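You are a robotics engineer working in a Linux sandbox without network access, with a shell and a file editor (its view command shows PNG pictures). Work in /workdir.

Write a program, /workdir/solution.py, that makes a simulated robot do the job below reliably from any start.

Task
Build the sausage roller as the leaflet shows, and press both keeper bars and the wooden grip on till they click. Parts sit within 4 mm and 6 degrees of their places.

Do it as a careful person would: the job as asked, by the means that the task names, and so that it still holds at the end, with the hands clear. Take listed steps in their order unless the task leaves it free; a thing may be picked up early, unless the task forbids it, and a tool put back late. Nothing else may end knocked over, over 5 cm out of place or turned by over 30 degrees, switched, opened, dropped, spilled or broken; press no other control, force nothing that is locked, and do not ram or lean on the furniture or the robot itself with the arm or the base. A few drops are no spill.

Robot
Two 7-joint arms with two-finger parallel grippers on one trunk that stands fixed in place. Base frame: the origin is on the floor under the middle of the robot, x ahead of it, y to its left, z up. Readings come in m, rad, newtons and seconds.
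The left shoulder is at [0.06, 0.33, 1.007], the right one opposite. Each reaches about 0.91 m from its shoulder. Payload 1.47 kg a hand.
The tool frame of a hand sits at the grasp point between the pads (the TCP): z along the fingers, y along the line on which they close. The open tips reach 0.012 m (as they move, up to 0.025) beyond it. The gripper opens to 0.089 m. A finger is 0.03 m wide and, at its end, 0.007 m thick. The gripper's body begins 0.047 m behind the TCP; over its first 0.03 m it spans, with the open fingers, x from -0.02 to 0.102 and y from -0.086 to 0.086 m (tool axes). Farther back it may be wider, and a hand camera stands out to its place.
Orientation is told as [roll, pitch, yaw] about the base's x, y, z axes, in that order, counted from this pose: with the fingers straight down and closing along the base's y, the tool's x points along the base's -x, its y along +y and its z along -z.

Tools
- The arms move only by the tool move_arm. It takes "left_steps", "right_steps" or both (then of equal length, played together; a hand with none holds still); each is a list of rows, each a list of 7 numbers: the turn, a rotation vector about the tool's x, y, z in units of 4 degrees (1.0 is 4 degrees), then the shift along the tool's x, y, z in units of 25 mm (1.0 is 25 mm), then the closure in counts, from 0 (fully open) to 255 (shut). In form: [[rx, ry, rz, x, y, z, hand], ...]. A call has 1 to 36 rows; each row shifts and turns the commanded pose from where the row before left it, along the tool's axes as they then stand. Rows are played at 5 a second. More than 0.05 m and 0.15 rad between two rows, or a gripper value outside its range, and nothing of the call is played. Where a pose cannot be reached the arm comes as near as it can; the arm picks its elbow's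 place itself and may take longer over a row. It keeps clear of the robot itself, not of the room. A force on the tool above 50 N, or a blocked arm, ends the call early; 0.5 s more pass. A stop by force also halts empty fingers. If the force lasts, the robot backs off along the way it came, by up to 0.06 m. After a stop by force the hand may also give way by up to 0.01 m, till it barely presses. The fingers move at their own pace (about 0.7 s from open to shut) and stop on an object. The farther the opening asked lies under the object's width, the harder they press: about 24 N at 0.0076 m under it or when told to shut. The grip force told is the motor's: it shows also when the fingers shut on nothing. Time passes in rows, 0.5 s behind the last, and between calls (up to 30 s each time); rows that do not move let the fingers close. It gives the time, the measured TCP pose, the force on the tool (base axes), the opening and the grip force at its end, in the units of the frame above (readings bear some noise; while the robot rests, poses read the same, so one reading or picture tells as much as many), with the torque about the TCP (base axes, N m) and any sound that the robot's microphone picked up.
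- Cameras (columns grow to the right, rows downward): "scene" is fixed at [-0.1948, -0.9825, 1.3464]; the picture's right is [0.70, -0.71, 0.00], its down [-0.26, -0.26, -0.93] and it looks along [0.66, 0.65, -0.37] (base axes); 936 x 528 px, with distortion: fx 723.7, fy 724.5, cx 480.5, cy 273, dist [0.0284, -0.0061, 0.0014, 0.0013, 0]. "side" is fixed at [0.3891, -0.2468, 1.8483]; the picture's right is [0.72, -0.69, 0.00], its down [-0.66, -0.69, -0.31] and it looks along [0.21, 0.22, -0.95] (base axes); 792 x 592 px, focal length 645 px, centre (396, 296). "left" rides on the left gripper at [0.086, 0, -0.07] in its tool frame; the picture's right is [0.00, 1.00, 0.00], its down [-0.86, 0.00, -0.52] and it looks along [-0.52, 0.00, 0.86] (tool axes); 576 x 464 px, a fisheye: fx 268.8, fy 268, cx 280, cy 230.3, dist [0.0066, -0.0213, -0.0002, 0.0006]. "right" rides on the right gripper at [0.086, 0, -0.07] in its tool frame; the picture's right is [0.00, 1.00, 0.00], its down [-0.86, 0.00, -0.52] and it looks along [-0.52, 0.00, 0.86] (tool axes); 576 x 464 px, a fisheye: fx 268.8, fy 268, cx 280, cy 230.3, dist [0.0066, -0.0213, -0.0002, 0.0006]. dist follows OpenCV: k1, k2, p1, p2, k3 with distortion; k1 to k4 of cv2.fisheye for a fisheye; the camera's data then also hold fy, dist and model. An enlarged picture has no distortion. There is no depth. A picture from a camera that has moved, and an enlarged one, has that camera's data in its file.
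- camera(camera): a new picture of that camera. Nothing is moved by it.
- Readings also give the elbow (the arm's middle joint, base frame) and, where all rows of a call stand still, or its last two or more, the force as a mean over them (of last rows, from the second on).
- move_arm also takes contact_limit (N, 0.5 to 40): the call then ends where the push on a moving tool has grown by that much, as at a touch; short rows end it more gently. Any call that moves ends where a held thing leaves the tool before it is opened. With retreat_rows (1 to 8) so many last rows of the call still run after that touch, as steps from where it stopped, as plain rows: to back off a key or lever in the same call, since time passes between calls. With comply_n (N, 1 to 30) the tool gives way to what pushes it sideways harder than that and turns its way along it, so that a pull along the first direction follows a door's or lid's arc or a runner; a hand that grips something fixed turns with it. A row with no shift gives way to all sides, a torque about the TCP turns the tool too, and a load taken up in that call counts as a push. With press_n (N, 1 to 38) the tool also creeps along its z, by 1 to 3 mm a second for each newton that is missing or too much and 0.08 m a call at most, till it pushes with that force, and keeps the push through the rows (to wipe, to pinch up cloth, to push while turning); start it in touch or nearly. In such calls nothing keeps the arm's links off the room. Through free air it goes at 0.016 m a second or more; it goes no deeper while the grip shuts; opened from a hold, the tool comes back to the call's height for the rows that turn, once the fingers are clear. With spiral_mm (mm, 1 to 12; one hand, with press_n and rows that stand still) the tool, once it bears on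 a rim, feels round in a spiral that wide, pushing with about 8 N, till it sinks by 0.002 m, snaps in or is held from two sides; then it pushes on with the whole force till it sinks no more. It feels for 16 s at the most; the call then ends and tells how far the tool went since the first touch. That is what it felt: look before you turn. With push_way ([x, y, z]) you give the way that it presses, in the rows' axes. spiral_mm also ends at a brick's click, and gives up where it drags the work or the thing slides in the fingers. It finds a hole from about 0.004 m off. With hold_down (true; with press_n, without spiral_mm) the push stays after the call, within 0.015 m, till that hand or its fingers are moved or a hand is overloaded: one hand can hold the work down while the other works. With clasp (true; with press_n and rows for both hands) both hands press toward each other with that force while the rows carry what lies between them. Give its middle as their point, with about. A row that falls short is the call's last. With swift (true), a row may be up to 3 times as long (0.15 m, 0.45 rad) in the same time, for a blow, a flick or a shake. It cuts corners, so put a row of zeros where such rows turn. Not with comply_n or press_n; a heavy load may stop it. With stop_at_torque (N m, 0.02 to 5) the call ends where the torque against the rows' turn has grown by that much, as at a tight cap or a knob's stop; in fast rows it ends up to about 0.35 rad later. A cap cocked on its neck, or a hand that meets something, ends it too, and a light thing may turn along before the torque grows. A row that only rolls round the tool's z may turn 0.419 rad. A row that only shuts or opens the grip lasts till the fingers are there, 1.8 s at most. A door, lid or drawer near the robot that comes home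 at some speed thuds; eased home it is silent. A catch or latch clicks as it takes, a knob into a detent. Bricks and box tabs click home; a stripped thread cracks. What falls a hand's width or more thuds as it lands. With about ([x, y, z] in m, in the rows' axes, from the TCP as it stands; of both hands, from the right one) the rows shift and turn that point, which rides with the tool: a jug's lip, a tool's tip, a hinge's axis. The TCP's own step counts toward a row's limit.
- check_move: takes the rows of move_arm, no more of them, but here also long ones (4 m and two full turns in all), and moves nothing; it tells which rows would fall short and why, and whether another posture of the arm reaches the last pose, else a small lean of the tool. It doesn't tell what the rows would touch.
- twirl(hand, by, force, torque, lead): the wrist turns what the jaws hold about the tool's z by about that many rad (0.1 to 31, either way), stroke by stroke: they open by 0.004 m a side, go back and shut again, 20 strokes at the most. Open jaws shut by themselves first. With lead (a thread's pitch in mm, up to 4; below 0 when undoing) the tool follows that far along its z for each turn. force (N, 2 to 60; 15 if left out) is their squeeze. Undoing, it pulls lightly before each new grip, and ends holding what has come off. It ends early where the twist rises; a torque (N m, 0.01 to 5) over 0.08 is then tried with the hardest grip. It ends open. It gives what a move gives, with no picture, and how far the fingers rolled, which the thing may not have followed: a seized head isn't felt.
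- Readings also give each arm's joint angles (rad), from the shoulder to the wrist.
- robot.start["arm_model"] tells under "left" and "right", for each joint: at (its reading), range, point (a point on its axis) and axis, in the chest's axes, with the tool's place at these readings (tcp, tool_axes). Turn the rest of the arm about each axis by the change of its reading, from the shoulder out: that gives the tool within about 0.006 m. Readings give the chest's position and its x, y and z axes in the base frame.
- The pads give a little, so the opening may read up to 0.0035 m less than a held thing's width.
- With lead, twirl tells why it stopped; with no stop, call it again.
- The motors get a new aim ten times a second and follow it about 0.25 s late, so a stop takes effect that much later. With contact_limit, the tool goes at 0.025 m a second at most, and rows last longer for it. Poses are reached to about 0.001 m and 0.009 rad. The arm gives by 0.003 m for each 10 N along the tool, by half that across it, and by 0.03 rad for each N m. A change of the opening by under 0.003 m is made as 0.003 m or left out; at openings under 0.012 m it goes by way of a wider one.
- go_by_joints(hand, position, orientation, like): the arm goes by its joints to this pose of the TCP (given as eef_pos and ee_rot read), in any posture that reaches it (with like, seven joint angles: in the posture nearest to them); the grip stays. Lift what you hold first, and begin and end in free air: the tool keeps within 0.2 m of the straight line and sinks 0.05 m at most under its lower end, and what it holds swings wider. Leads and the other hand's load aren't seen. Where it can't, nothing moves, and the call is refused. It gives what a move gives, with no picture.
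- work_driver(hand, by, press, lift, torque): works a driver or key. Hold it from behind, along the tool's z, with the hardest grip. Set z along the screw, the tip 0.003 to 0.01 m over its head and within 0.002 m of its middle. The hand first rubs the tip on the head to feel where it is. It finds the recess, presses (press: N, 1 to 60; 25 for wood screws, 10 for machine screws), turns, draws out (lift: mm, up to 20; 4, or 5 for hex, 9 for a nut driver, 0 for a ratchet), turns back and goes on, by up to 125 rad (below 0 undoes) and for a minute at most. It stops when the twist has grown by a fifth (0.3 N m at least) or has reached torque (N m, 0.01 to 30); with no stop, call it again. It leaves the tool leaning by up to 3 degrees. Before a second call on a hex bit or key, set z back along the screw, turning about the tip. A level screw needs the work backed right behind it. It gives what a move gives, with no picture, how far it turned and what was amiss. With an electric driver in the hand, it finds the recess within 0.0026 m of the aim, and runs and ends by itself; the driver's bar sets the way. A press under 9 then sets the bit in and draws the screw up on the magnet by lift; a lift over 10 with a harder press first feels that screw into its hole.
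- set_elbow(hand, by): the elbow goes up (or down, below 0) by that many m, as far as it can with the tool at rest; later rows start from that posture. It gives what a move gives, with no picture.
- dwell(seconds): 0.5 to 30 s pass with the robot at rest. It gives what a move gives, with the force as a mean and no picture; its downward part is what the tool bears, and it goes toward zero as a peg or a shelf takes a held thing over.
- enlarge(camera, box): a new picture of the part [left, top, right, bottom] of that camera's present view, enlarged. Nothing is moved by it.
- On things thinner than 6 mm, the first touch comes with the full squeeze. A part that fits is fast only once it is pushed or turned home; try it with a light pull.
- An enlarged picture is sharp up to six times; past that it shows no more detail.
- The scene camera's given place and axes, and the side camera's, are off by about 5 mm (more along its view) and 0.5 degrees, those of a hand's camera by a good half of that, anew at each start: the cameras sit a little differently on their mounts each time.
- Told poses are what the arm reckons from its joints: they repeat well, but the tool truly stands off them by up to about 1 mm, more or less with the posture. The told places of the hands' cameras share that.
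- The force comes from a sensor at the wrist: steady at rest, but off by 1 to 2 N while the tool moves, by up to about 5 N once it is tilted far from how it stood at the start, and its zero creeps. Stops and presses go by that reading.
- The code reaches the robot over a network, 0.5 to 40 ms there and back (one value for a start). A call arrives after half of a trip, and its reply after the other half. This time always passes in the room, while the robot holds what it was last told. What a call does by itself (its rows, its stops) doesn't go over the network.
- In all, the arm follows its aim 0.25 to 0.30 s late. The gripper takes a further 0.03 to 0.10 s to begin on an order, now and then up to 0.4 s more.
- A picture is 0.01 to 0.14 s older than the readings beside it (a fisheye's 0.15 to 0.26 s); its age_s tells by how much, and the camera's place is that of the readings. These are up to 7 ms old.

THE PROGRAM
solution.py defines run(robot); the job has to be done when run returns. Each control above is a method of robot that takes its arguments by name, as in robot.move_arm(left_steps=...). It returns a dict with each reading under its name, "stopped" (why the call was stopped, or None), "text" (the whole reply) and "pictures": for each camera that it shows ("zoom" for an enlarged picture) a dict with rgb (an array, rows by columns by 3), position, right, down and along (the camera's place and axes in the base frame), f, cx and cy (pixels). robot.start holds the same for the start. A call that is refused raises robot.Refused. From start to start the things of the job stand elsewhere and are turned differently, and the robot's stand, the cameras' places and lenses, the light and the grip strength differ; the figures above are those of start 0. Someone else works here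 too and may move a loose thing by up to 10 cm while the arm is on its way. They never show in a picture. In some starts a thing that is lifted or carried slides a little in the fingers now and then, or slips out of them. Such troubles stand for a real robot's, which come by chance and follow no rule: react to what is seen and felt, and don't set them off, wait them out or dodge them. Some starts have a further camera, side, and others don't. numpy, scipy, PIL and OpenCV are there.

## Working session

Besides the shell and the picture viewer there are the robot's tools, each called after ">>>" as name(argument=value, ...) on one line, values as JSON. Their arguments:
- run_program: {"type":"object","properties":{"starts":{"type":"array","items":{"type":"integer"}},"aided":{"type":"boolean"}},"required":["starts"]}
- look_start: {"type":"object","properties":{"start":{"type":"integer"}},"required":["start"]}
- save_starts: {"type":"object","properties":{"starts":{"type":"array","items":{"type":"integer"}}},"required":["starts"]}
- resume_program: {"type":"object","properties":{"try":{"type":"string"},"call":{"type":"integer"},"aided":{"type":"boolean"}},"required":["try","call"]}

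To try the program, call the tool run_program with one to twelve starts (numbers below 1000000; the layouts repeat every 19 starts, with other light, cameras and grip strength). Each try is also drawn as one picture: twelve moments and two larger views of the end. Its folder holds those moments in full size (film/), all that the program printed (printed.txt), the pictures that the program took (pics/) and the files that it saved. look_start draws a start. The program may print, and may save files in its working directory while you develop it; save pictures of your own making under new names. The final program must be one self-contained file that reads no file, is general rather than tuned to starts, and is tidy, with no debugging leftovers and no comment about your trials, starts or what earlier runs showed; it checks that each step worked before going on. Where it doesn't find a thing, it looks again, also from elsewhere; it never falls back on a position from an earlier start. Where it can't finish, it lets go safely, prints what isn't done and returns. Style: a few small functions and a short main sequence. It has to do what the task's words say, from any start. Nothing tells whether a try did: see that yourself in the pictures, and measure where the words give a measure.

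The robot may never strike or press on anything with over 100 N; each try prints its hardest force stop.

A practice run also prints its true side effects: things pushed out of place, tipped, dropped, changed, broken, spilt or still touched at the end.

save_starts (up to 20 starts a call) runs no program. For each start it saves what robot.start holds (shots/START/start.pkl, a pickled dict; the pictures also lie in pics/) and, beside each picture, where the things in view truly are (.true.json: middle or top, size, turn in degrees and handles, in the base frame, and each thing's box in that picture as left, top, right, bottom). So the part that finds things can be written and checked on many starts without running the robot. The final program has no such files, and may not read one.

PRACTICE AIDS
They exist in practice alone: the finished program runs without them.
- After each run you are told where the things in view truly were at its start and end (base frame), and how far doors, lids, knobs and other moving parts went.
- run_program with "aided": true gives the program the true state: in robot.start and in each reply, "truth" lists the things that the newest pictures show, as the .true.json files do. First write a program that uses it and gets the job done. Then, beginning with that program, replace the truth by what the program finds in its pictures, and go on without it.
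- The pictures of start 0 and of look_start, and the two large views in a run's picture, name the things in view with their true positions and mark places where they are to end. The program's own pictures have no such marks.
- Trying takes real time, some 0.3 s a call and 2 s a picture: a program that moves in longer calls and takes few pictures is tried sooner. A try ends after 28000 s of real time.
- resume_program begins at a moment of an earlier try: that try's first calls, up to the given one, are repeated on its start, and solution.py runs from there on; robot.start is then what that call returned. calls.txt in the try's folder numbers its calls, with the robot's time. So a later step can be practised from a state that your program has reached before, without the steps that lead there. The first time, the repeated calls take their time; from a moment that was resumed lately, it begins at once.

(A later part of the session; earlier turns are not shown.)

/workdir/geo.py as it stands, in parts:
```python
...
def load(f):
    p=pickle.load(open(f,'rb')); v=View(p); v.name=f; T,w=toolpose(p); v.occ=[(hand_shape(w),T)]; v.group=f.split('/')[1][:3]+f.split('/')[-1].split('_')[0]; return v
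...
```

```bash
cd /workdir && awk '{print $1,$3,$5}' runs/016_start8/log.txt | sed 's/\.[0-9]//g' > tmp/a.txt; grep -o " q[-0-9,]*" runs/016_start8/log.txt > tmp/b.txt; grep -c TROUBLE runs/016_start8/log.txt; grep "^  #" tmp/a.txt >/dev/null; paste <(grep "^#" tmp/a.txt) tmp/b.txt
```

```text
0
#1 l (571,349,980|0,25,-179)	 q33,-9,-35,132,-8,30,3
#2 l (571,350,979|0,25,-179)	 q-1,-7,-1,132,2,29,-4
#3 l (557,44,959|-0,24,149)	 q15,5,15,121,-3,28,2
#4 l (600,20,929|0,0,59)	 q12,33,23,78,-13,70,-82
#5 l (599,20,929|-0,0,-120)	 q34,32,-6,79,3,69,87
#6 l (571,350,979|-0,25,-179)	 q18,-8,-20,132,-3,29,0
#7 l (650,400,799|-0,20,179)	 q6,28,-12,117,26,16,-27
#8 l (644,-125,850|-0,20,179)	 q56,54,-26,65,10,48,36
#9 l (561,349,800|-0,-0,-90)	 q42,29,-47,119,30,44,65
#10 l (740,-0,820|19,0,-89)	 q49,63,-39,61,32,48,105
#11 l (540,300,849|0,29,-179)	 q40,4,-35,150,3,-3,2
#12 l (639,-179,869|0,45,89)	 q7,62,45,68,1,36,-66
#13 l (571,350,980|-0,25,179)	 q-31,-8,28,132,10,30,-10
#14 l (558,43,961|-0,25,150)	 q-12,7,43,120,-10,28,7
#15 l (599,19,930|-0,-0,60)	 q-3,41,49,78,-31,74,-72
#16 l (600,20,930|0,-0,-120)	 q15,33,19,79,-11,69,95
#17 l (571,350,980|0,24,179)	 q-7,-7,5,132,3,30,-5
#18 l (649,399,799|0,19,-179)	 q-10,27,3,118,3,14,-11
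#19 l (646,-123,850|0,19,179)	 q45,51,-7,65,-9,48,46
#20 l (560,351,800|0,0,-90)	 q22,22,-25,120,14,39,77
#21 l (739,-0,820|19,0,-90)	 q40,57,-22,62,11,44,114
#22 l (539,299,849|-0,30,-179)	 q24,3,-24,149,-25,-2,25
#23 l (639,-179,871|0,44,90)	 q1,69,58,67,-19,37,-55
#24 l (571,349,979|0,25,179)	 q-69,-17,64,131,30,34,-24
#25 r (571,-349,980|-0,25,179)	 q38,-9,-40,132,-9,30,4
#26 r (571,-350,979|-0,24,-180)	 q-42,-9,38,132,13,31,-12
#27 r (558,-44,959|0,24,-149)	 q-22,9,53,120,-15,29,10
#28 r (600,-20,930|0,-0,-60)	 q-7,44,56,77,-37,76,-69
#29 r (600,-19,929|0,0,120)	 q11,34,24,78,-14,70,98
#30 r (571,-350,979|0,25,179)	 q-13,-7,11,132,4,30,-6
#31 r (649,-400,799|-0,20,179)	 q-16,27,9,118,-4,14,-4
#32 r (643,125,850|0,20,179)	 q42,51,-1,64,-15,49,50
#33 r (559,-349,799|0,-0,90)	 q16,21,-19,120,11,39,79
#34 r (739,1,818|-19,0,90)	 q38,57,-17,63,6,43,116
#35 r (540,-299,850|0,30,180)	 q17,3,-18,148,-27,-2,26
#36 r (639,180,869|-0,44,-90)	 q0,72,62,66,-25,38,-52
#37 r (572,-351,978|-0,25,-179)	 q-120,15,119,131,-21,31,12
#38 r (559,-44,959|-0,25,-150)	 q-99,-9,127,120,14,29,-10
#39 r (600,-20,929|-0,0,-60)	 q-127,-35,147,78,19,71,-101
#40 r (600,-20,929|-0,0,119)	 q-110,-48,117,77,42,78,67
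#41 r (572,-349,981|0,24,-180)	 q-61,-13,57,131,22,32,-18
#42 r (649,-400,799|0,20,180)	 q-42,33,35,115,-41,20,21
#43 r (644,124,851|-0,20,179)	 q24,55,29,63,-45,57,62
#44 r (559,-349,799|0,-0,89)	 q-22,21,21,121,-11,39,96
#45 r (739,0,820|-19,-0,90)	 q19,56,14,62,-28,46,132
#46 r (538,-299,849|0,30,179)	 q-25,4,21,146,-46,0,43
#47 r (639,180,870|0,44,-89)	 q-2,78,72,66,-40,42,-46
#48 r (571,-350,979|0,25,-179)	 q-107,24,108,130,-38,37,24
```

```bash
cd /workdir && awk '/INSTALL/{f=1} f' runs/013_start10/log.txt | head -16 | cut -c1-170; python - <<'EOF'
import pickle,glob
last=None
for f in sorted(glob.glob('runs/013_start10/v*.pkl')):
    p=pickle.load(open(f,'rb'))
    s=[(t['name'][:12],t['centre']) for t in p['truth'] if 'rail tray' in t['name'] or 'grip' in t['name']]
    if s and s!=last: print(f[-7:],s)
    last=s or last
EOF
awk '/TROUBLE/{f++} f==1' runs/013_start10/log.txt | grep -v "    fit" | head -12 | cut -c1-170;  grep -A14 "^INSTALL rail" runs/013_start10/log.txt | grep -B3 -m1 "out of reach"; grep detect runs/013_start10/log.txt | tail -4 | cut -c1-300
```

```text
INSTALL rail #42
PICK rail(687.5,367.6,764.1|-0.0,0.0,-177.4) #42
  #43 t82 l n8 (568.6,362.6,818.0|-0.2,40.0,-177.6) w19.6 F[ 0.2 -0.2  0.1]    
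    refit [44, 45, 46] rail (686.6,367.4,764.1|-0.0,-0.1,-177.3) moved [ 0.96  0.19  0.    0.   -0.09  0.02] 0.88
  #47 t85 l n4 (576.9,362.6,806.1|-0.2,40.0,-177.6) w19.6 F[ 0.3 -0.2  0.2]    
  #48 t88 l n13 (596.8,363.4,783.3|0.4,40.2,-176.8) w19.6 F[0.3 0.1 0.2] conta5   
  #49 t89 l n2 (596.7,363.4,783.3|0.4,40.2,-176.8) w3.9 F[0.2 0.3 0. ]    
HAND_OVER rail #49
  #50 t91 l n4 (596.4,363.3,808.4|0.4,40.1,-176.8) w3.9 F[ 0.8 -0.1 -0.9]    
  #51 t96 l n24 (639.9,291.4,869.5|-0.2,39.7,89.8) w3.9 F[0.7 2.4 1.7]    
    fit [52, 53, 54] rail (638.7,201.6,850.3|1.1,-0.6,91.5) moved [0.   0.49 0.79 1.6  0.   1.97] 0.39
    fit [52, 53, 54] rail (638.5,201.7,853.5|1.4,2.1,91.4) moved [ 0.18  0.22  3.16  0.32  2.64 -0.19] 0.39
    fit [52, 53, 54] rail (638.4,206.2,835.5|1.0,-6.3,91.6) moved [ 2.19  0.9  -3.33  1.67  2.24  1.97] 0.41
    fit [52, 53, 54] rail (638.4,204.8,833.3|1.2,-4.7,91.9) moved [-1.66 -0.05 -2.01  0.25  1.63  0.3 ] 0.43
    fit [52, 53, 54] rail (638.9,201.5,863.2|-0.4,3.6,89.0) moved [-0.07  0.21  2.44  0.12 -3.82 -0.57] 0.38
    fit [52, 53, 54] rail (639.0,201.6,863.3|-0.4,3.4,89.0) moved [ 0.09 -0.05  0.11  0.04 -0.2  -0.05] 0.38
005.pkl [('wooden rolle', [0.696, 0.184, 0.777]), ('roller rail ', [0.692, 0.274, 0.751])]
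052.pkl [('wooden rolle', [0.636, 0.174, 0.757]), ('roller rail ', [0.688, 0.243, 0.751])]
063.pkl [('wooden rolle', [0.635, 0.176, 0.757]), ('roller rail ', [0.688, 0.243, 0.751])]
093.pkl [('wooden rolle', [0.636, 0.175, 0.757]), ('roller rail ', [0.69, 0.243, 0.751])]
TROUBLE the held rail is not seen
WITHDRAW #54
  #55 t100 r n1 (571.7,-350.0,980.6|0.1,25.0,-179.9) w88.8 F[ 0.1 -0.4  0.2]    
  #56 t100 l n1 (639.7,291.3,869.2|-0.1,39.7,89.9) w3.9 F[0.4 2.1 1.5]    
  #57 t102 l n4 (639.7,290.8,894.1|-0.1,39.7,89.9) w3.9 F[ 0.6  0.1 -0.7]    
  #58 t107 l n23 (596.7,362.4,813.0|0.7,40.1,-176.7) w3.9 F[ 1.4 -1.4  0. ]    
  #59 t108 l n21 (597.1,363.1,806.6|0.5,40.1,-176.8) w3.9 F[ 0.7 -1.1  1. ] conta6 stopped in row 6 (left hand): TOUCH  
LET_GO 11.9 #59
  #60 t110 l n2 (597.0,363.4,806.4|0.5,40.1,-176.8) w12.0 F[ 0.3 -0.3  0.3]    
  #61 t112 l n8 (568.2,361.6,840.8|0.5,40.1,-176.8) w12.0 F[ 0.6 -0.7  0.1]    
  #62 t114 l n8 (571.7,349.7,980.2|0.2,25.1,-179.7) w12.0 F[ 0.4  0.2 -0.2]    
SURVEY #62
--
INSTALL rail #128
DRAW_NEARER 30 rail(686.7,365.9,764.4|0.1,-0.0,4.6) #128
TROUBLE a rail is out of reach
    detect 249 frame(711,-60,740|172)0.51
    detect 251 grip(637,177,757|-171)0.84 bar(690,247,751|-175)0.73 bar(695,202,751|-175)0.71 roller(699,221,755|17)0.34 roller(731,230,755|23)0.32 roller(652,215,755|-12)0.31 roller(498,37,751|-137)0.30
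    detect 257 bar(690,246,751|-175)0.85 grip(637,175,757|-172)0.83 bar(694,201,751|-175)0.76 rail(688,370,764|5)0.75 roller(498,215,751|-20)0.40 roller(649,365,755|6)0.30
    detect 260 roller(831,-351,755|-88)0.71 roller(779,-353,755|-88)0.70 roller(622,-358,755|-87)0.61 roller(674,-356,755|-89)0.59 roller(721,-355,755|-88)0.46 roller(842,-349,755|103)0.41 roller(880,-239,751|77)0.33 roller(864,-208,751|-114)0.32
```

```bash
cd /workdir; ls; cat src/a_geo.py src/b_see.py
```

```text
__pycache__
arm.py
build.sh
dev_grip.py
dev_probe.py
devtail.py
dv.py
ed.py
eng.py
g_frame.py
g_parts.py
geo.py
ls.py
mont.py
p.py
pics
runs
shots
solution.py
src
start0
t1.py
t10.py
t11.py
t2.py
t3.py
t4.py
t5.py
t6.py
t7.py
t8.py
t9.py
tmp
tr.sh
vw.py
x1.py
x2.py
xlib.py
"""Builds the sausage roller. Lengths are in mm, angles in degrees, poses are 4 x 4 matrices."""
from collections import namedtuple
from functools import cache
from itertools import product

import cv2
import numpy as np
from numpy.linalg import inv, norm
from scipy.spatial.transform import Rotation

X, Y, Z = np.eye(3)
TABLE = 740


# Geometry

def turn(vector):
    return Rotation.from_rotvec(vector, degrees=True).as_matrix()


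def pose(at=(0, 0, 0), axes=np.eye(3)):
    T = np.eye(4)
    T[:3, :3], T[:3, 3] = axes, at
    return T


def twist(step):
    """The pose of six numbers: a shift and a rotation vector."""
    return pose(step[:3], turn(step[3:]))


def untwist(T):
    return np.r_[T[:3, 3], Rotation.from_matrix(T[:3, :3]).as_rotvec(degrees=True)]


def spun(vector):
    return pose(axes=turn(vector))


def raised(T, height):
    return pose(height * Z) @ T


def carry(T, points):
    return np.asarray(points, float) @ T[:3, :3].T + T[:3, 3]


def wrap(angle):
    return (angle + 180) % 360 - 180


def bearing(vector):
    return np.degrees(np.arctan2(vector[1], vector[0]))


class Shape:
    """A rigid thing: the edges that a picture shows of it, and the boxes and cylinders that it fills."""

    def __init__(self):
        self.edges, self.cones, self.solids = [], [], []

    def line(self, a, b, count):
        a, b = np.array(a, float), np.array(b, float)
        along = np.linspace(0, 1, 2 * count + 1)[1::2, None]
        self.edges.append(np.c_[a + along * (b - a), np.tile((b - a) / norm(b - a), (count, 1))])

    def ring(self, centre, axis, radius, count):
        u, v = np.roll(axis, 1), np.roll(axis, 2)
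        angle = np.linspace(0, 2 * np.pi, count, endpoint=False)[:, None]
        self.edges.append(np.c_[centre + radius * (np.cos(angle) * u + np.sin(angle) * v),
                                np.cos(angle) * v - np.sin(angle) * u])

    def solid(self, low, high, axis=None):
        low, high = np.array(low, float), np.array(high, float)
        self.solids.append(((low + high) / 2, abs(high - low) / 2, axis))

    def lathe(self, origin, axis, profile, count):
        """A turned body; the profile lists places along the axis with their radii."""
        for (s0, r0), (s1, r1) in zip(profile, profile[1:]):
            for k in np.linspace(0, 1, 2 * count + 1)[1::2]:
                self.cones.append([*(origin + (s0 + k * (s1 - s0)) * axis), *axis, r0 + k * (r1 - r0),
                                   (r1 - r0) / (s1 - s0)])
            across = min(r0, r1) * (1 - abs(axis))
            self.solid(origin + s0 * axis - across, origin + s1 * axis + across, axis)

    def outline(self, eye):
        """The edge points that face the eye, silhouettes of round parts included, and their directions."""
        rows = list(self.edges)
        if self.cones:
            centre, axis, radius, slope = np.split(np.array(self.cones), [3, 6, 7], axis=1)
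            height = ((eye - centre) * axis).sum(1, keepdims=True)
            out = eye - centre - height * axis
            far = norm(out, axis=1, keepdims=True) + 1e-9
            cos = (radius + slope * height) / far
            for side in (-1, 1):
                ray = (cos * out + side * np.sqrt(np.maximum(1 - cos ** 2, 0)) * np.cross(axis, out)) / far
                rows.append(np.c_[centre + radius * ray, axis + slope * ray][abs(cos[:, 0]) < 1])
        rows = np.vstack(rows)
        rows = rows[~self.hides(eye, rows[:, :3], -0.15)]
        return rows[:, :3], rows[:, 3:]

    def hides(self, eye, points, margin):
        """Which of the points lie behind one of the solids."""
        hidden = np.zeros(len(points), bool)
        ray = eye - points + 1e-9
        for centre, half, axis in self.solids:
            start, half = points - centre, half + margin
            ends = np.sort([(-half - start) / ray, (half - start) / ray], axis=0)
            enter, leave = ends[0].max(1), ends[1].min(1)
            if axis is not None:
                flat = 1 - abs(axis)
                a, b, c = ray ** 2 @ flat, start * ray @ flat, start ** 2 @ flat - (half * flat).max() ** 2
                root = np.sqrt(np.maximum(b * b - a * c, 0))
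                enter, leave = np.maximum(enter, (-b - root) / a), np.minimum(leave, (-b + root) / a)
            hidden |= np.maximum(enter, 0) < np.minimum(leave, 1)
        return hidden

    def distance(self, points):
        """How near the nearest of the points comes to the solids, up to 10 mm."""
        nearest = 10
        for centre, half, axis in self.solids:
            near = points[(abs(points - centre) < half + nearest).all(1)] - centre
            out = abs(near) - half
            if axis is not None:
                flat = 1 - abs(axis)
                out = np.c_[out @ abs(axis), norm(near * flat, axis=1) - (half * flat).max()]
            nearest = (norm(np.maximum(out, 0), axis=1) + np.minimum(out.max(1), 0)).min(initial=nearest)
        return nearest


# The things of the kit. A part's x runs along its length; the frame's x points to its tab.

SIGNS = (-1, 1)


def frame_shape():
    s = Shape()
    for i in SIGNS:
        s.solid([i * 69, -128, 0], [i * 95, 128, 4])
        s.solid([-69, i * 100, 0], [69, i * 128, 4])
        for z in (0, 4):
            s.line([i * 69, -100, z], [i * 69, 100, z], 24)
            s.line([-69, i * 100, z], [69, i * 100, z], 20)
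            s.line([-95, i * 128, z], [95, i * 128, z], 20)
            s.line([95, i * 16, z], [146, i * 16, z], 12)
            s.line([146, 0, z], [146, i * 16, z], 5)
            for j in SIGNS:
                s.line([i * 95, j * 20, z], [i * 95, j * 128, z], 12)
    for x, j in product((-82, 82), SIGNS):
        s.solid([x - 6.4, j * 110, 4], [x + 6.4, j * 126, 44])
        s.lathe(np.array([x, j * 118, 0]), Z, [(44, 3), (53, 3)], 4)
        s.ring([x, j * 118, 54], Z, 2, 8)
        for y in (110, 126):
            s.line([x - 6.4, j * y, 44], [x + 6.4, j * y, 44], 5)
        for k in SIGNS:
            s.solid([x + k * 2.35, j * 100, 4], [x + k * 6.4, j * 110, 42])
            s.line([x + k * 6.4, j * 100, 44], [x + k * 6.4, j * 126, 44], 10)
            s.line([x + k * 3.8, j * 100, 44], [x + k * 3.8, j * 110, 44], 4)
            for y in (100, 126):
                s.line([x + k * 6.4, j * y, 4], [x + k * 6.4, j * y, 44], 8)
    s.solid([95, -16, 0], [146, 16, 4])
    s.lathe(130 * X, Z, [(4, 4.9), (27, 4.9)], 6)
    s.ring([130, 0, 28], Z, 3.9, 12)
    return s


def rail_shape():
    s = Shape()
    s.solid([-109.5, -2, -20], [109.5, 2, 8])
    ends = [-109.5, *(40 * notch + k * 6.5 for notch in range(-2, 3) for k in SIGNS), 109.5]
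    for a, b in zip(ends[::2], ends[1::2]):
        s.solid([a, -2, 8], [b, 2, 20])
        for k, x in zip(SIGNS, (a, b)):
            s.line([a, 2 * k, 20], [b, 2 * k, 20], 6)
            s.line([x, -1.5, 20], [x, 1.5, 20], 4)
    for notch, k in product(range(-80, 81, 40), SIGNS):
        s.line([notch - 3.5, 2 * k, 8], [notch + 3.5, 2 * k, 8], 2)
        s.line([notch + 3.5 * k, -1.5, 17], [notch + 3.5 * k, 1.5, 17], 2)
        for j in SIGNS:
            s.line([notch + 3.5 * k, 2 * j, 8], [notch + 3.5 * k, 2 * j, 17], 2)
    for k in SIGNS:
        s.line([-109.5, 2 * k, -20], [109.5, 2 * k, -20], 12)
        for j in SIGNS:
            s.line([109.5 * j, 2 * k, -20], [109.5 * j, 2 * k, 20], 6)
    return s


def bar_shape():
    s = Shape()
    s.solid([-126, -7, -7], [126, 7, 7])
    for k in SIGNS:
        s.ring([118 * k, 0, 7], Z, 3.4, 12)
        for z in (-7, 7):
            s.line([-126, 7 * k, z], [126, 7 * k, z], 25)
            s.line([126 * k, -6, z], [126 * k, 6, z], 8)
    return s


def roller_shape():
    s = Shape()
    s.lathe(0 * X, X, [(-72, 11), (72, 11)], 12)
    for k in SIGNS:
        s.lathe(0 * X, k * X, [(73, 5.5), (78, 5.5)], 5)
        s.lathe(0 * X, k * X, [(79, 3), (90, 3)], 8)
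        for along, radius, count in ((73, 10, 24), (78.8, 4.7, 12), (91, 2.2, 8)):
            s.ring(k * along * X, X, radius, count)
    return s


def grip_shape():
    s = Shape()
    s.lathe(0 * X, X, [(-33, 12), (-21, 12), (-9, 12), (2, 12.9), (13, 14.1), (20, 14.3), (29, 13.2), (33, 5.7)], 5)
    s.ring(-33 * X, X, 12, 32)
    s.ring(29 * X, X, 13.2, 24)
    return s


def tray_shape(half_width):
    s = Shape()
    s.solid([-140, -half_width, 0], [140, half_width, 4])
    for k in SIGNS:
        s.solid([140 * k, -half_width, 0], [137 * k, half_width, 14])
        s.solid([-140, half_width * k, 0], [140, (half_width - 3) * k, 14])
        for inset, z in ((0, 0), (0, 14), (3, 14)):
            x, y = 140 - inset, half_width - inset
            s.line([x * k, -y, z], [x * k, y, z], 20)
            s.line([-x, y * k, z], [x, y * k, z], 20)
    return s


def tip_of(width):
    """How far the finger tips reach past the TCP at this opening."""
    return 24.5 - 12.5 * (max(width - 30, 0) / 59) ** 1.5


def hand_shape(width, camera=True, margin=0):
    """The gripper at this opening, in the tool's axes."""
    s, tip = Shape(), tip_of(width)
    for k in SIGNS:
        for half, thick, back, front in ((16, 7, 42, 0), (9, 13, 60, 10), (18, 36, 75, 40)):
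            s.solid([-half, k * width / 2, tip - back], [half, k * (width / 2 + thick), tip - front])
    s.solid([-30, -50, -150], [30, 50, -44])
    s.solid([-60, -25, -125], [-30, 25, -80])
    if camera:
        s.solid([30, -18, -105], [108, 18, -65])
    s.solids = [(centre, half + margin, axis) for centre, half, axis in s.solids]
    return s


SHAPES = {"frame": frame_shape(), "rail": rail_shape(), "bar": bar_shape(), "roller": roller_shape(),
          "grip": grip_shape(), "rail tray": tray_shape(130), "roller tray": tray_shape(115)}
HALF_LENGTH = {"frame": 146, "rail": 109.5, "bar": 126, "roller": 91, "grip": 33}
UPRIGHT = turn(-90 * Y)
SEATS = [
    *(("rail", pose([82 * k, 0, 24], turn(90 * Z))) for k in SIGNS),
    *(("roller", pose([0, y, 35])) for y in range(-80, 81, 40)),
    *(("bar", pose([82 * k, 0, 51], turn(90 * Z))) for k in SIGNS),
    ("grip", pose([130, 0, 37], UPRIGHT)),
]


def ends(kind):
    return np.outer(SIGNS, X) * HALF_LENGTH[kind]


class Thing:
    """A thing at a pose, with how well pictures bore that out and how far it may be off."""

    def __init__(self, kind, T, score=1.0, doubt=None, shape=None):
        self.kind, self.T, self.score, self.doubt, self.shape = kind, T, score, doubt, shape or SHAPES[kind]

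    def distance(self, points):
        return self.shape.distance(carry(inv(self.T), points))


# Seeing

class View:
    """A picture, its camera's pose and the things that may stand in the way."""

    def __init__(self, picture, mount=np.eye(4), screens=()):
        self.data, self.screens = picture, list(screens)
        axes = np.array([picture["right"], picture["down"], picture["along"]]).T
        self.T = pose(1000 * np.array(picture["position"]), Rotation.from_matrix(axes).as_matrix()) @ mount
        self.image = cv2.GaussianBlur(np.log(picture["rgb"].astype(np.float32) + 20), (0, 0), 0.8)

    def pixels(self, points):
        x, y, z = np.moveaxis(carry(inv(self.T), points), -1, 0)
        lens = self.data
        if lens.get("model") == "fisheye":
            off = np.hypot(x, y) + 1e-9
            angle = np.arctan2(off, z)
            scale = angle * np.polyval([*lens["dist"][::-1], 1], np.minimum(angle, 1.3) ** 2) / off
        else:
            scale = 1 / np.maximum(z, 1e-3)
        return np.stack([lens["cx"] + lens["f"] * scale * x, lens["cy"] + lens.get("fy", lens["f"]) * scale * y], -1)

    def inside(self, uv):
        lens, (height, width) = self.data, self.image.shape[:2]
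        ok = (uv.min(-1) > 3) & (uv[..., 0] < width - 4) & (uv[..., 1] < height - 4)
        if lens.get("model") == "fisheye":
            ok &= norm(uv - [lens["cx"], lens["cy"]], axis=-1) < 1.03 * lens["f"]
        return ok

    def sample(self, uv):
        return cv2.remap(self.image, uv.astype(np.float32), None, cv2.INTER_LINEAR, borderMode=cv2.BORDER_REPLICATE)

    def edges(self, shape, T):
        """The shape's edge points in sight, their normals in the picture and their pixels per mm."""
        eye = self.T[:3, 3]
        points, ways = shape.outline(carry(inv(T), eye))
        points, ways = carry(T, points), ways @ T[:3, :3].T
        uv = self.pixels(points)
        along = self.pixels(points + ways) - uv
        scale = norm(self.pixels(points + self.T[:3, 0]) - uv, axis=1)
        ok = self.inside(uv) & (norm(along, axis=1) > 0.25 * scale)
        for screen, at in self.screens:
            ok[ok] = ~screen.hides(carry(inv(at), eye), carry(inv(at), points[ok]), 0.3)
        return points[ok], along[ok, ::-1] * [1, -1] / norm(along[ok], axis=1, keepdims=True), scale[ok]

    def contrasts(self, points, normal, reach, count):
        """For each point the picture's contrast at so many steps along its normal, reach pixels to either side."""
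        across = self.pixels(points)[:, None] + np.linspace(-reach, reach, count).T[..., None] * normal[:, None]
        side = (normal[:, ::-1] * [1, -1])[:, None]
        gap = np.maximum(2 * reach / count, 0.75)[:, None, None] * normal[:, None]
        slope = sum(self.sample(across + k * side + gap) - self.sample(across + k * side - gap) for k in (-2, 0, 2))
        contrast = norm(slope, axis=2) / 3
        return contrast, contrast * (contrast >= cv2.dilate(contrast, np.ones((1, 3))))

    def offsets(self, points, normal, reach):
        """For each point the way to the likeliest edge along its normal, and how clear that edge is."""
        contrast, peaks = self.contrasts(points, normal, reach, 25)
        steps, each = np.linspace(-1, 1, 25), np.arange(len(points))
        best = (peaks * np.exp(-2 * steps ** 2))[:, 1:-1].argmax(1) + 1
        before, top, after = (contrast[each, best + k] for k in (-1, 0, 1))
        way = steps[best] + np.clip((before - after) / np.minimum(before - 2 * top + after, -1e-6), -1, 1) / 24
        return way * reach, (np.minimum(peaks[each, best] / 0.08, 1) * (1 - way ** 2)) ** 2

    def leverage(self, T, points, normal):
        """How far the points move along their normals for each of the six numbers of a twist of T."""
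        slopes = ((self.pixels(points + np.eye(3)[:, None]) - self.pixels(points)) * normal).sum(2).T @ T[:3, :3]
        return np.c_[slopes, np.radians(np.cross(carry(inv(T), points), slopes))]


LYING = (3, 3, 0.3, 0.1, 0.1, 2.5)
FREE = (3, 3, 3, 2, 2, 2)
GUESSES = np.random.default_rng(0).normal(size=(5000, 6))


def vote(views, shape, T, basis, spread):
    """Of many twists about the basis, the one that lays most of the shape's edges on edges of the pictures."""
    votes = -0.5 * (GUESSES ** 2).sum(1)
    for view in views:
        points, normal, scale = view.edges(shape, T)
        if len(points):
            peaks = view.contrasts(points, normal, 15 * scale, 91)[1]
            evidence = cv2.blur(cv2.dilate(peaks / (peaks + 0.1), np.ones((1, 3))), (3, 1))
            shifts = view.leverage(basis, points, normal) / scale[:, None] @ (GUESSES * spread).T
            votes += np.take_along_axis(evidence, np.clip(45.5 + 3 * shifts, 0, 90).astype(int), 1).sum(0)
    return GUESSES[votes.argmax()] * spread


def fit(views, kind, T, spread=LYING, axes=np.eye(3), reach=2.5, mount_spread=None):
    """Lay a thing's edges on the pictures' edges, straying from T by about spread along and about the axes.

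    Gives the thing, scored by the share of its edges that were found. With mount_spread the camera is taken
    to stray on its mount too, and the views are corrected for that.
    """
    shape, basis, cameras = SHAPES[kind], pose(T[:3, 3], axes), [view.T for view in views]
    sigma = np.r_[spread[:3], np.multiply(spread[3:], 3 if kind == "grip" else 1), mount_spread or 6 * [1e-4]]
    x, trust = np.zeros(12), sigma ** -2
    for share in () if mount_spread else (1, 0.3):
        at = basis @ twist(x[:6])
        x[:6] += vote(views, shape, at @ inv(basis) @ T, at, share * sigma[:6])
    for within in np.geomspace(reach, 0.7, 6):
        at = basis @ twist(x[:6])
        normal_matrix, pull, found = np.diag(trust), -trust * x, [np.zeros(5)]
        for view in views:
            points, normal, scale = view.edges(shape, at @ inv(basis) @ T)
            if len(points):
                offset, clear = view.offsets(points, normal, np.maximum(within * scale, 2))
                rows = np.c_[view.leverage(at, points, normal), -view.leverage(view.T, points, normal)]
                weight = clear / ((0.4 * scale) ** 2 + 1)
                normal_matrix += weight * rows.T @ rows
                pull += weight * offset @ rows
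                found.append(clear)
        x += np.linalg.solve(normal_matrix, pull)
        for view, camera in zip(views, cameras):
            view.T = camera @ twist(x[6:])
    return Thing(kind, basis @ twist(x[:6]) @ inv(basis) @ T, np.concatenate(found).mean(), spread)


def spots(xs, ys):
    return list(product(xs, ys))


def both(*values):
    return [k * value for value in values for k in SIGNS]


def border(x, y):
    return spots(np.linspace(-x, x, 9), both(y)) + spots(both(x), np.linspace(-y, y, 9))


# The ways a thing may rest: its kind, its pose over the support, the height at which it shows from above,
# and marks, each a paint with the spots that show it and the spots that do not.
RESTS = [
    ("frame", pose(), 4, [("dark", border(74, 105) + border(90, 123) + spots([110, 125, 140], both(10)),
                           border(63, 94) + border(101, 134) + spots([110, 125, 140], both(22)))]),
    ("rail tray", pose(), 10, [("brown", border(135, 125), border(145, 135))]),
    ("roller tray", pose(), 10, [("brown", border(135, 110), border(145, 120))]),
    ("rail", pose(20 * Z), 40, [("bright", spots(both(12, 20, 28, 52, 60, 68, 92, 100, 106), [0]),
                                 spots(both(20, 60, 100), both(6)) + spots(both(113, 120, 128), [0]))]),
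    ("bar", pose(7 * Z), 10, [("black", spots(both(20, 50, 80, 110, 124), both(4)),
                               spots(both(20, 70, 120), both(13)) + spots(both(132, 138), both(3)))]),
    ("roller", pose(11 * Z), 12, [("gleam", spots(np.linspace(-66, 66, 12), [0]), spots(both(100), both(0, 4))),
                                  ("dark", spots(both(76), both(1.5)), spots(both(76), both(15)))]),
    ("grip", pose(13.3 * Z, turn(-3 * Y)), 14, [("red", spots(range(-30, 31, 10), both(8)), border(38, 18))]),
    ("grip", pose(33 * Z, turn(-90 * Y)), 60, [("red", border(7, 7), border(20, 20))]),
]
CELL = 1.5


def paints(image):
    """How much each cell of a top view shows each of the paints."""
    white = np.median(image[image[..., 2] >= np.percentile(image[..., 2], 75)], axis=0)
    red, green, blue = np.moveaxis(image - white, 2, 0)
    bright = image[..., 2] - cv2.medianBlur(np.uint8(40 * image[..., 2]), 25) / 40
    dark = cv2.medianBlur(np.uint8(40 * image[..., 0]), 71) / 40 - image[..., 0]
    brown = (green - blue - 0.1) / 0.12
    maps = {"bright": bright / 0.3, "gleam": cv2.dilate(bright, np.ones((5, 5))) / 0.3, "dark": dark / 0.5,
            "black": np.minimum(dark / 0.4, 1 - brown), "brown": brown,
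            "red": np.minimum(red - green - 0.14, red - 2 * green + blue - 0.02) / 0.08}
    return {name: np.clip(paint, 0, 1).astype("f") for name, paint in maps.items()}


def search(view, level, marks, centre, reach):
    """The places and turns, within reach of a spot, at which a top view bears the marks; the best come first."""
    rim = int(max(norm(spot) for _, on, off in marks for spot in on + off) / CELL) + 2
    size = 2 * int(reach / CELL)
    steps = CELL * (np.arange(size + 2 * rim) - size // 2 - rim)
    ground = np.stack(np.meshgrid(centre[0] + steps, centre[1] + steps, level, indexing="ij"), -1)[:, :, 0]
    uv = view.pixels(ground)
    maps = {name: paint * view.inside(uv) for name, paint in paints(view.sample(uv)).items()}
    best, yaws = np.zeros((size, size), "f"), np.zeros((size, size))
    for yaw in np.arange(0, 360, 100 / rim):
        score = np.zeros_like(best)
        for name, on, off in marks:
            for group, weight in ((on, 1), (off, -1)):
                cells = np.rint(rim + np.array(group) @ turn(yaw * Z)[:2, :2].T / CELL).astype(int)
                score += weight / len(group) / len(marks) * sum(maps[name][i:i + size, j:j + size] for i, j in cells)
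        yaws[score > best] = yaw
        best = np.maximum(best, score)
    found = []
    while best.max() > 0.45 and len(found) < 8:
        i, j = np.unravel_index(best.argmax(), best.shape)
        found.append((best[i, j], ground[i + rim, j + rim], yaws[i, j]))
        cv2.ellipse(best, (j, i), (rim // 2, 8), 90 - yaws[i, j], 0, 360, 0, -1)
    return found


def refit(views, kind, T, spread=LYING):
    """A fit of a loose part, which may lie the other way round."""
    starts = [pose(T[:3, 3], turn(yaw * Z) @ T[:3, :3]) for yaw in ((0, 180) if kind == "grip" else (0,))]
    return max((fit(views, kind, start, spread) for start in starts), key=lambda thing: thing.score)
```

```bash
cd /workdir; cat src/c_arm.py src/d_plan.py
```

```text
# The arms

DOWN = np.diag([-1.0, 1.0, -1.0])
CAMERA = pose([86, 0, -70], np.array([[0, 1, 0], [-0.8559, 0, -0.5171], [-0.5171, 0, 0.8559]]).T)
LONGEST = 643


class Trouble(Exception):
    """A step did not work."""


def pointing(roll, pitch, yaw):
    """The tool's axes for an orientation as the robot tells it."""
    return Rotation.from_euler("xyz", [roll, pitch, yaw], degrees=True).as_matrix() @ DOWN


def angles_of(T):
    return Rotation.from_matrix(T[:3, :3] @ DOWN).as_euler("xyz", degrees=True)


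def camera_over(spot, height, yaw, pitch=25):
    """The tool pose that puts the hand's camera at this height over a spot of the table."""
    axes = pointing(0, pitch, yaw)
    return pose([*spot, TABLE + height] - axes @ CAMERA[:3, 3], axes)


class Arm:
    def __init__(self, robot, side):
        self.robot, self.side = robot, side
        model = robot.start["arm_model"][side]
        self.shoulder = 1000 * (np.array(robot.start["chest position"]) + model["point"][0])
        self.outward, self.twist_sign = np.sign(self.shoulder[1]), np.sign(model["axis"][6][2])
        self.home = camera_over([620, 350 * self.outward], 340, 180)
        self.closure, self.mount, self.calibrated, self.clicked = 0, np.eye(4), False, False
        self.held = self.origin = None
        self.note(robot.start)
        self.aim = self.T

    def note(self, reply):
        def read(name):
            return np.array(reply[f"{self.side}_{name}"])
        self.T = pose(1000 * read("eef_pos"), pointing(*np.degrees(read("ee_rot"))))
        self.width, self.force = 1000 * read("grip_width"), read("force")
        self.twist = self.twist_sign * np.degrees(read("joint angles")[6])

    def stretch(self, T):
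        """How far from the shoulder the wrist has to stand for this tool pose."""
        way = self.shoulder - T[..., :3, 3] + 247 * T[..., :3, 2]
        along = (way * T[..., :3, 2]).sum(-1)
        return np.hypot(along, np.sqrt((way ** 2).sum(-1) - along ** 2) - 76)

    def drawn_in(self, T):
        while self.stretch(T) > LONGEST + 4:
            T = pose(0.002 * (self.shoulder - T[:3, 3]) * [1, 1, 0]) @ T
        return T

    def twist_for(self, T):
        """The last joint's angle for this tool pose; 0 has the camera on the far side."""
        return wrap(bearing(T[..., :3, 0].T) - bearing((T[..., :3, 3] - self.shoulder).T))

    def effort(self, T):
        """How awkward these tool poses are; infinite where the arm does not reach."""
        stretch, twist_angle, fingers = self.stretch(T), self.twist_for(T), T[..., :3, 2]
        out = (T[..., :3, 3] - self.shoulder)[..., :2]
        outward = (fingers[..., :2] * out).sum(-1) / norm(out, axis=-1)
        ok = (stretch < LONGEST) & (abs(twist_angle) < 150) & (fingers[..., 2] < -0.5) & (outward > -0.3)
        cost = np.maximum(stretch - 620, 0) / 20 + (twist_angle / 110) ** 2 + 6 * abs(T[..., 2, 1])
        return np.where(ok, cost + 5 * np.maximum(-T[..., 2, 0], 0), np.inf)

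    def play(self, poses, rest=0, **options):
        """Run through the poses, then rest for some rows. Gives the reason if the arm stopped early."""
        poses = [self.aim, *poses]
        steps = [untwist(inv(a) @ b) for a, b in zip(poses, poses[1:])] + rest * [np.zeros(6)]
        rows = [[*(step[3:] / 4).tolist(), *(step[:3] / 25).tolist(), self.closure] for step in steps]
        for first in range(0, len(rows), 36):
            reply = self.robot.move_arm(**{f"{self.side}_steps": rows[first:first + 36]}, **options)
            self.note(reply)
            self.clicked |= any(word in str(reply.get("heard")) for word in ("snap", "click"))
            if reply["stopped"]:
                break
        self.aim = self.T if reply["stopped"] else poses[-1] @ twist(untwist(inv(poses[-1]) @ self.T) / 2)
        return reply["stopped"]

    def move(self, *targets, step=35, **options):
        """Go through the targets in straight lines, drawn in where the arm is too short."""
        poses, here, twist_angle = [], self.aim, self.twist
        for target in targets:
            a, b = angles_of(here), angles_of(target)
            swing = bearing(target[:3, 3] - self.shoulder) - bearing(here[:3, 3] - self.shoulder)
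            about = self.twist_for(target) - twist_angle + swing
            change = np.r_[b[:2] - a[:2], about + wrap(b[2] - a[2] - about)]
            way = target[:3, 3] - here[:3, 3]
            count = int(max(norm(way) / step, abs(change).sum() / 7.5)) + 1
            for k in np.arange(1, count + 1) / count:
                T = pose(here[:3, 3] + k * way, pointing(*(a + k * change)))
                poses.append(self.drawn_in(T) if k < 1 else T)
            here, twist_angle = target, self.twist_for(target)
        return self.play(poses, **options)

    def go(self, *targets, **options):
        """A move that has to arrive."""
        stopped = self.move(*targets, **options)
        if not stopped and norm((self.T - targets[-1])[:3, 3]) > 3:
            self.play([], rest=2)
            self.aim = self.T
            stopped = self.move(targets[-1], step=10, rest=3)
        if stopped or norm((self.T - targets[-1])[:3, 3]) > 5:
            raise Trouble(f"the {self.side} arm did not arrive ({stopped})")

    def settle(self, target, points, within=0.7):
        """Go to a pose and trim it till these points of the held thing stand plumb with their places."""
        for attempt in range(6):
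            self.go(target, step=10, rest=2)
            if norm((carry(self.T, points) - carry(target, points))[:, :2], axis=1).max() < within + 0.1 * attempt:
                break

    def travel(self, target, height, **options):
        """Go to a pose by way of at least this height over the table."""
        level = max(TABLE + height, min(self.aim[2, 3], target[2, 3]))
        corners = [self.drawn_in(raised(T, level - T[2, 3])) for T in (self.aim, target) if T[2, 3] < level - 1]
        self.go(*corners, target, **options)

    def park(self):
        if norm(untwist(inv(self.home) @ self.T)) > 5:
            self.travel(self.home, 150, rest=3)

    def open_to(self, width):
        self.closure = float(np.clip((89.9 - width) / 0.352, 0, 255))

    def holds(self):
        return self.width > 89.9 - 0.352 * self.closure + 1.5

    def grip(self, width):
        self.open_to(width)
        return self.play([], rest=2)

    def look(self, screens=(), around=None, size=None):
        """A picture of the hand's camera: whole, or enlarged to size mm round a point."""
        if around is None:
            picture = self.robot.camera(camera=self.side)["pictures"][self.side]
        else:
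            lens = View(self.robot.start["pictures"][self.side])
            lens.T = self.T @ CAMERA @ self.mount
            half = lens.data["f"] * np.arctan(size / 2 / norm(around - lens.T[:3, 3]))
            limit = np.array(lens.image.shape[1::-1])
            middle = np.clip(lens.pixels(around), half, limit - half)
            box = np.clip([middle - half, middle + half], 0, limit).ravel().tolist()
            picture = self.robot.enlarge(camera=self.side, box=box)["pictures"]["zoom"]
        return View(picture, self.mount, [(hand_shape(self.width, camera=False), self.T), *((t.shape, t.T) for t in screens)])


# Choosing grasps

@cache
def hand_points(width):
    """Points that fill the gripper and its camera."""
    points = []
    for centre, half, _ in hand_shape(width).solids:
        gap = 4 if half.min() < 8 else 9
        points += product(*(np.linspace(c - h, c + h, int(2 * h / gap) + 2) for c, h in zip(centre, half)))
    return np.array(points)


def clearance(T, width, things):
    """How near the hand, so placed and opened, comes to the table or one of the things."""
    points = carry(T, hand_points(width))
    low = points[points[:, 2] < TABLE + 110]
    near = (thing for thing in things if norm((thing.T - T)[:3, 3]) < 330)
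    return min([points[:, 2].min() - TABLE, *(thing.distance(points if thing.kind == "hand" else low) for thing in near)])


# The holds on each thing: a cost, the side from which the hand comes, the width between the pads, and where
# along the thing, how deep and at what lean the pads may take it; the first of each is liked best.
# The depth is that of the pads' foremost corner past the thing's middle.
HOLDS = {
    "rail": [(0, pose(), 4, (0, *both(15, 30, 45, 60, 75)), (10,), (20, 10, 0, 30, 40)),
             *((0, spun(90 * k * X), 40, (0, *both(20, 40, 55, 70, 85)), (0.8,), (0, 10, 20)) for k in SIGNS)],
    "bar": [(0, spun(roll * X), 14, (0, *both(20, 40, 60, 80)), (3.5,), (15, 0, 25, 35)) for roll in (0, 90)],
    "roller": [(0, pose(), 22, (0, *both(20, 40)), (7, 5, 3, 1.5), (0, 10, 20, 30)),
               (20, pose(), 22, (0,), (0, -1.5, -3), (0,))],
    "grip": [(0, pose(), 24, (-17, -22), (9, 6, 3), (0, 15, 30)),
             (0, spun(90 * Y), 28.5, (0,), (-9,), (0, 10, 20, 30)),
             (5, spun(90 * Z), 66, (0, *both(6)), (7,), (0, 15))],
    "frame": [(0, pose([130, 0, 16], turn(yaw * Z)), 9.8, (0,), (8,), (0, 15, 30)) for yaw in (0, 45, 90, 135)],
}


@cache
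def grasps(kind):
    """The ways to hold a thing: a cost, the tool's pose in the thing's axes and the width between the pads."""
    ways = []
    for base, side, width, alongs, depths, leans in HOLDS[kind]:
        for along, depth, lean, end in product(alongs, depths, leans, (0, 180)):
            T = pose([0, 0, 16 * np.sin(np.radians(lean)) - depth], pointing(0, lean, 180)) @ pose(-tip_of(width) * Z)
            cost = abs(along - alongs[0]) / 15 + (depths[0] - depth) ** 2 / 5 + abs(lean - leans[0]) / 15
            ways.append((base + cost, side @ pose(along * X) @ spun(end * Z) @ T, width))
    return sorted(ways, key=lambda way: way[0])


@cache
def likenesses(kind):
    """The turns of a thing that make no difference."""
    rolls = range(0, 360, {"roller": 5, "grip": 5, "bar": 180}.get(kind, 360))
    yaws = [0] if kind in ("grip", "frame") else [0, 180]
    return np.array([spun(yaw * Z) @ spun(roll * X) for yaw, roll in product(yaws, rolls)])


def stance(poses, efforts, width, things, gaps, limit):
    """The cheapest of these tool poses at a part that has room: its cost, the pose and the opening."""
    best = limit, None, None
    for index in np.argsort(efforts)[:12]:
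        T = poses[index]
        if efforts[index] >= best[0]:
            break
        if (shut := clearance(T, width, things)) > 1:
            for gap in gaps:
                room = min(gap, shut, clearance(T, width + 2 * gap, things))
                cost = efforts[index] + max(4 - room, 0) ** 2 / 2
                if room > 1 and cost < best[0] and clearance(T @ pose(-15 * Z), width + 2 * gap, things) > 1:
                    best = cost, T, width + 2 * gap
                if room == min(gap, shut):
                    break
    return best


Transfer = namedtuple("Transfer", "cost arm goal take opening give release width waiting")


def plan_transfer(arms, part, goal, things, holding=(), waiting=(), limit=20):
    """The cheapest way to bring a part to a goal in one grasp, clear of a hand that holds it or waits for it."""
    best = None
    for (cost, grasp, width), arm in product(grasps(part.kind), arms):
        takes, gives = (T @ likenesses(part.kind) @ grasp for T in (part.T, goal))
        taking, giving = arm.effort(takes), arm.effort(gives)
        take = stance(takes, taking, width, [*things, *holding], (8, 5, 2.5), limit - cost - giving.min())
        if take[1] is not None:
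            give = stance(gives, giving, width, [*things, *waiting], (4, 2.5), limit - cost - take[0])
            if give[1] is not None:
                best = Transfer(cost + take[0] + give[0], arm, goal, *take[1:], *give[1:], width, waiting)
                limit = best.cost - 0.3
    return best


def meetings(part, taker):
    """Poses in the air at which a hand may take a part over: tipped toward that hand, or lengthwise to it."""
    tipped = turn(-45 * taker.outward * X) @ (UPRIGHT if part.kind == "grip" else np.eye(3))
    for x, share, axes in product((640, 580), (1, 0), (tipped, turn(90 * Z))):
        yield pose([x, share * np.clip(part.T[1, 3], -200, 200), TABLE + 110], axes)


def plan_route(arms, part, goal, things):
    """The first transfer on a part's way: straight to the goal, or to where the other hand takes it over."""
    if direct := plan_transfer(arms, part, goal, things):
        return direct
    for giver, taker in (arms, arms[::-1]):
        if plan_transfer([giver], part, part.T, things):
            for meeting in meetings(part, taker):
                if second := plan_transfer([taker], Thing(part.kind, meeting), goal, things):
                    waiting = [Thing("hand", second.take, shape=hand_shape(second.width + 20, margin=6))]
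                    if first := plan_transfer([giver], part, meeting, things, waiting=waiting):
                        return first
    return None
```

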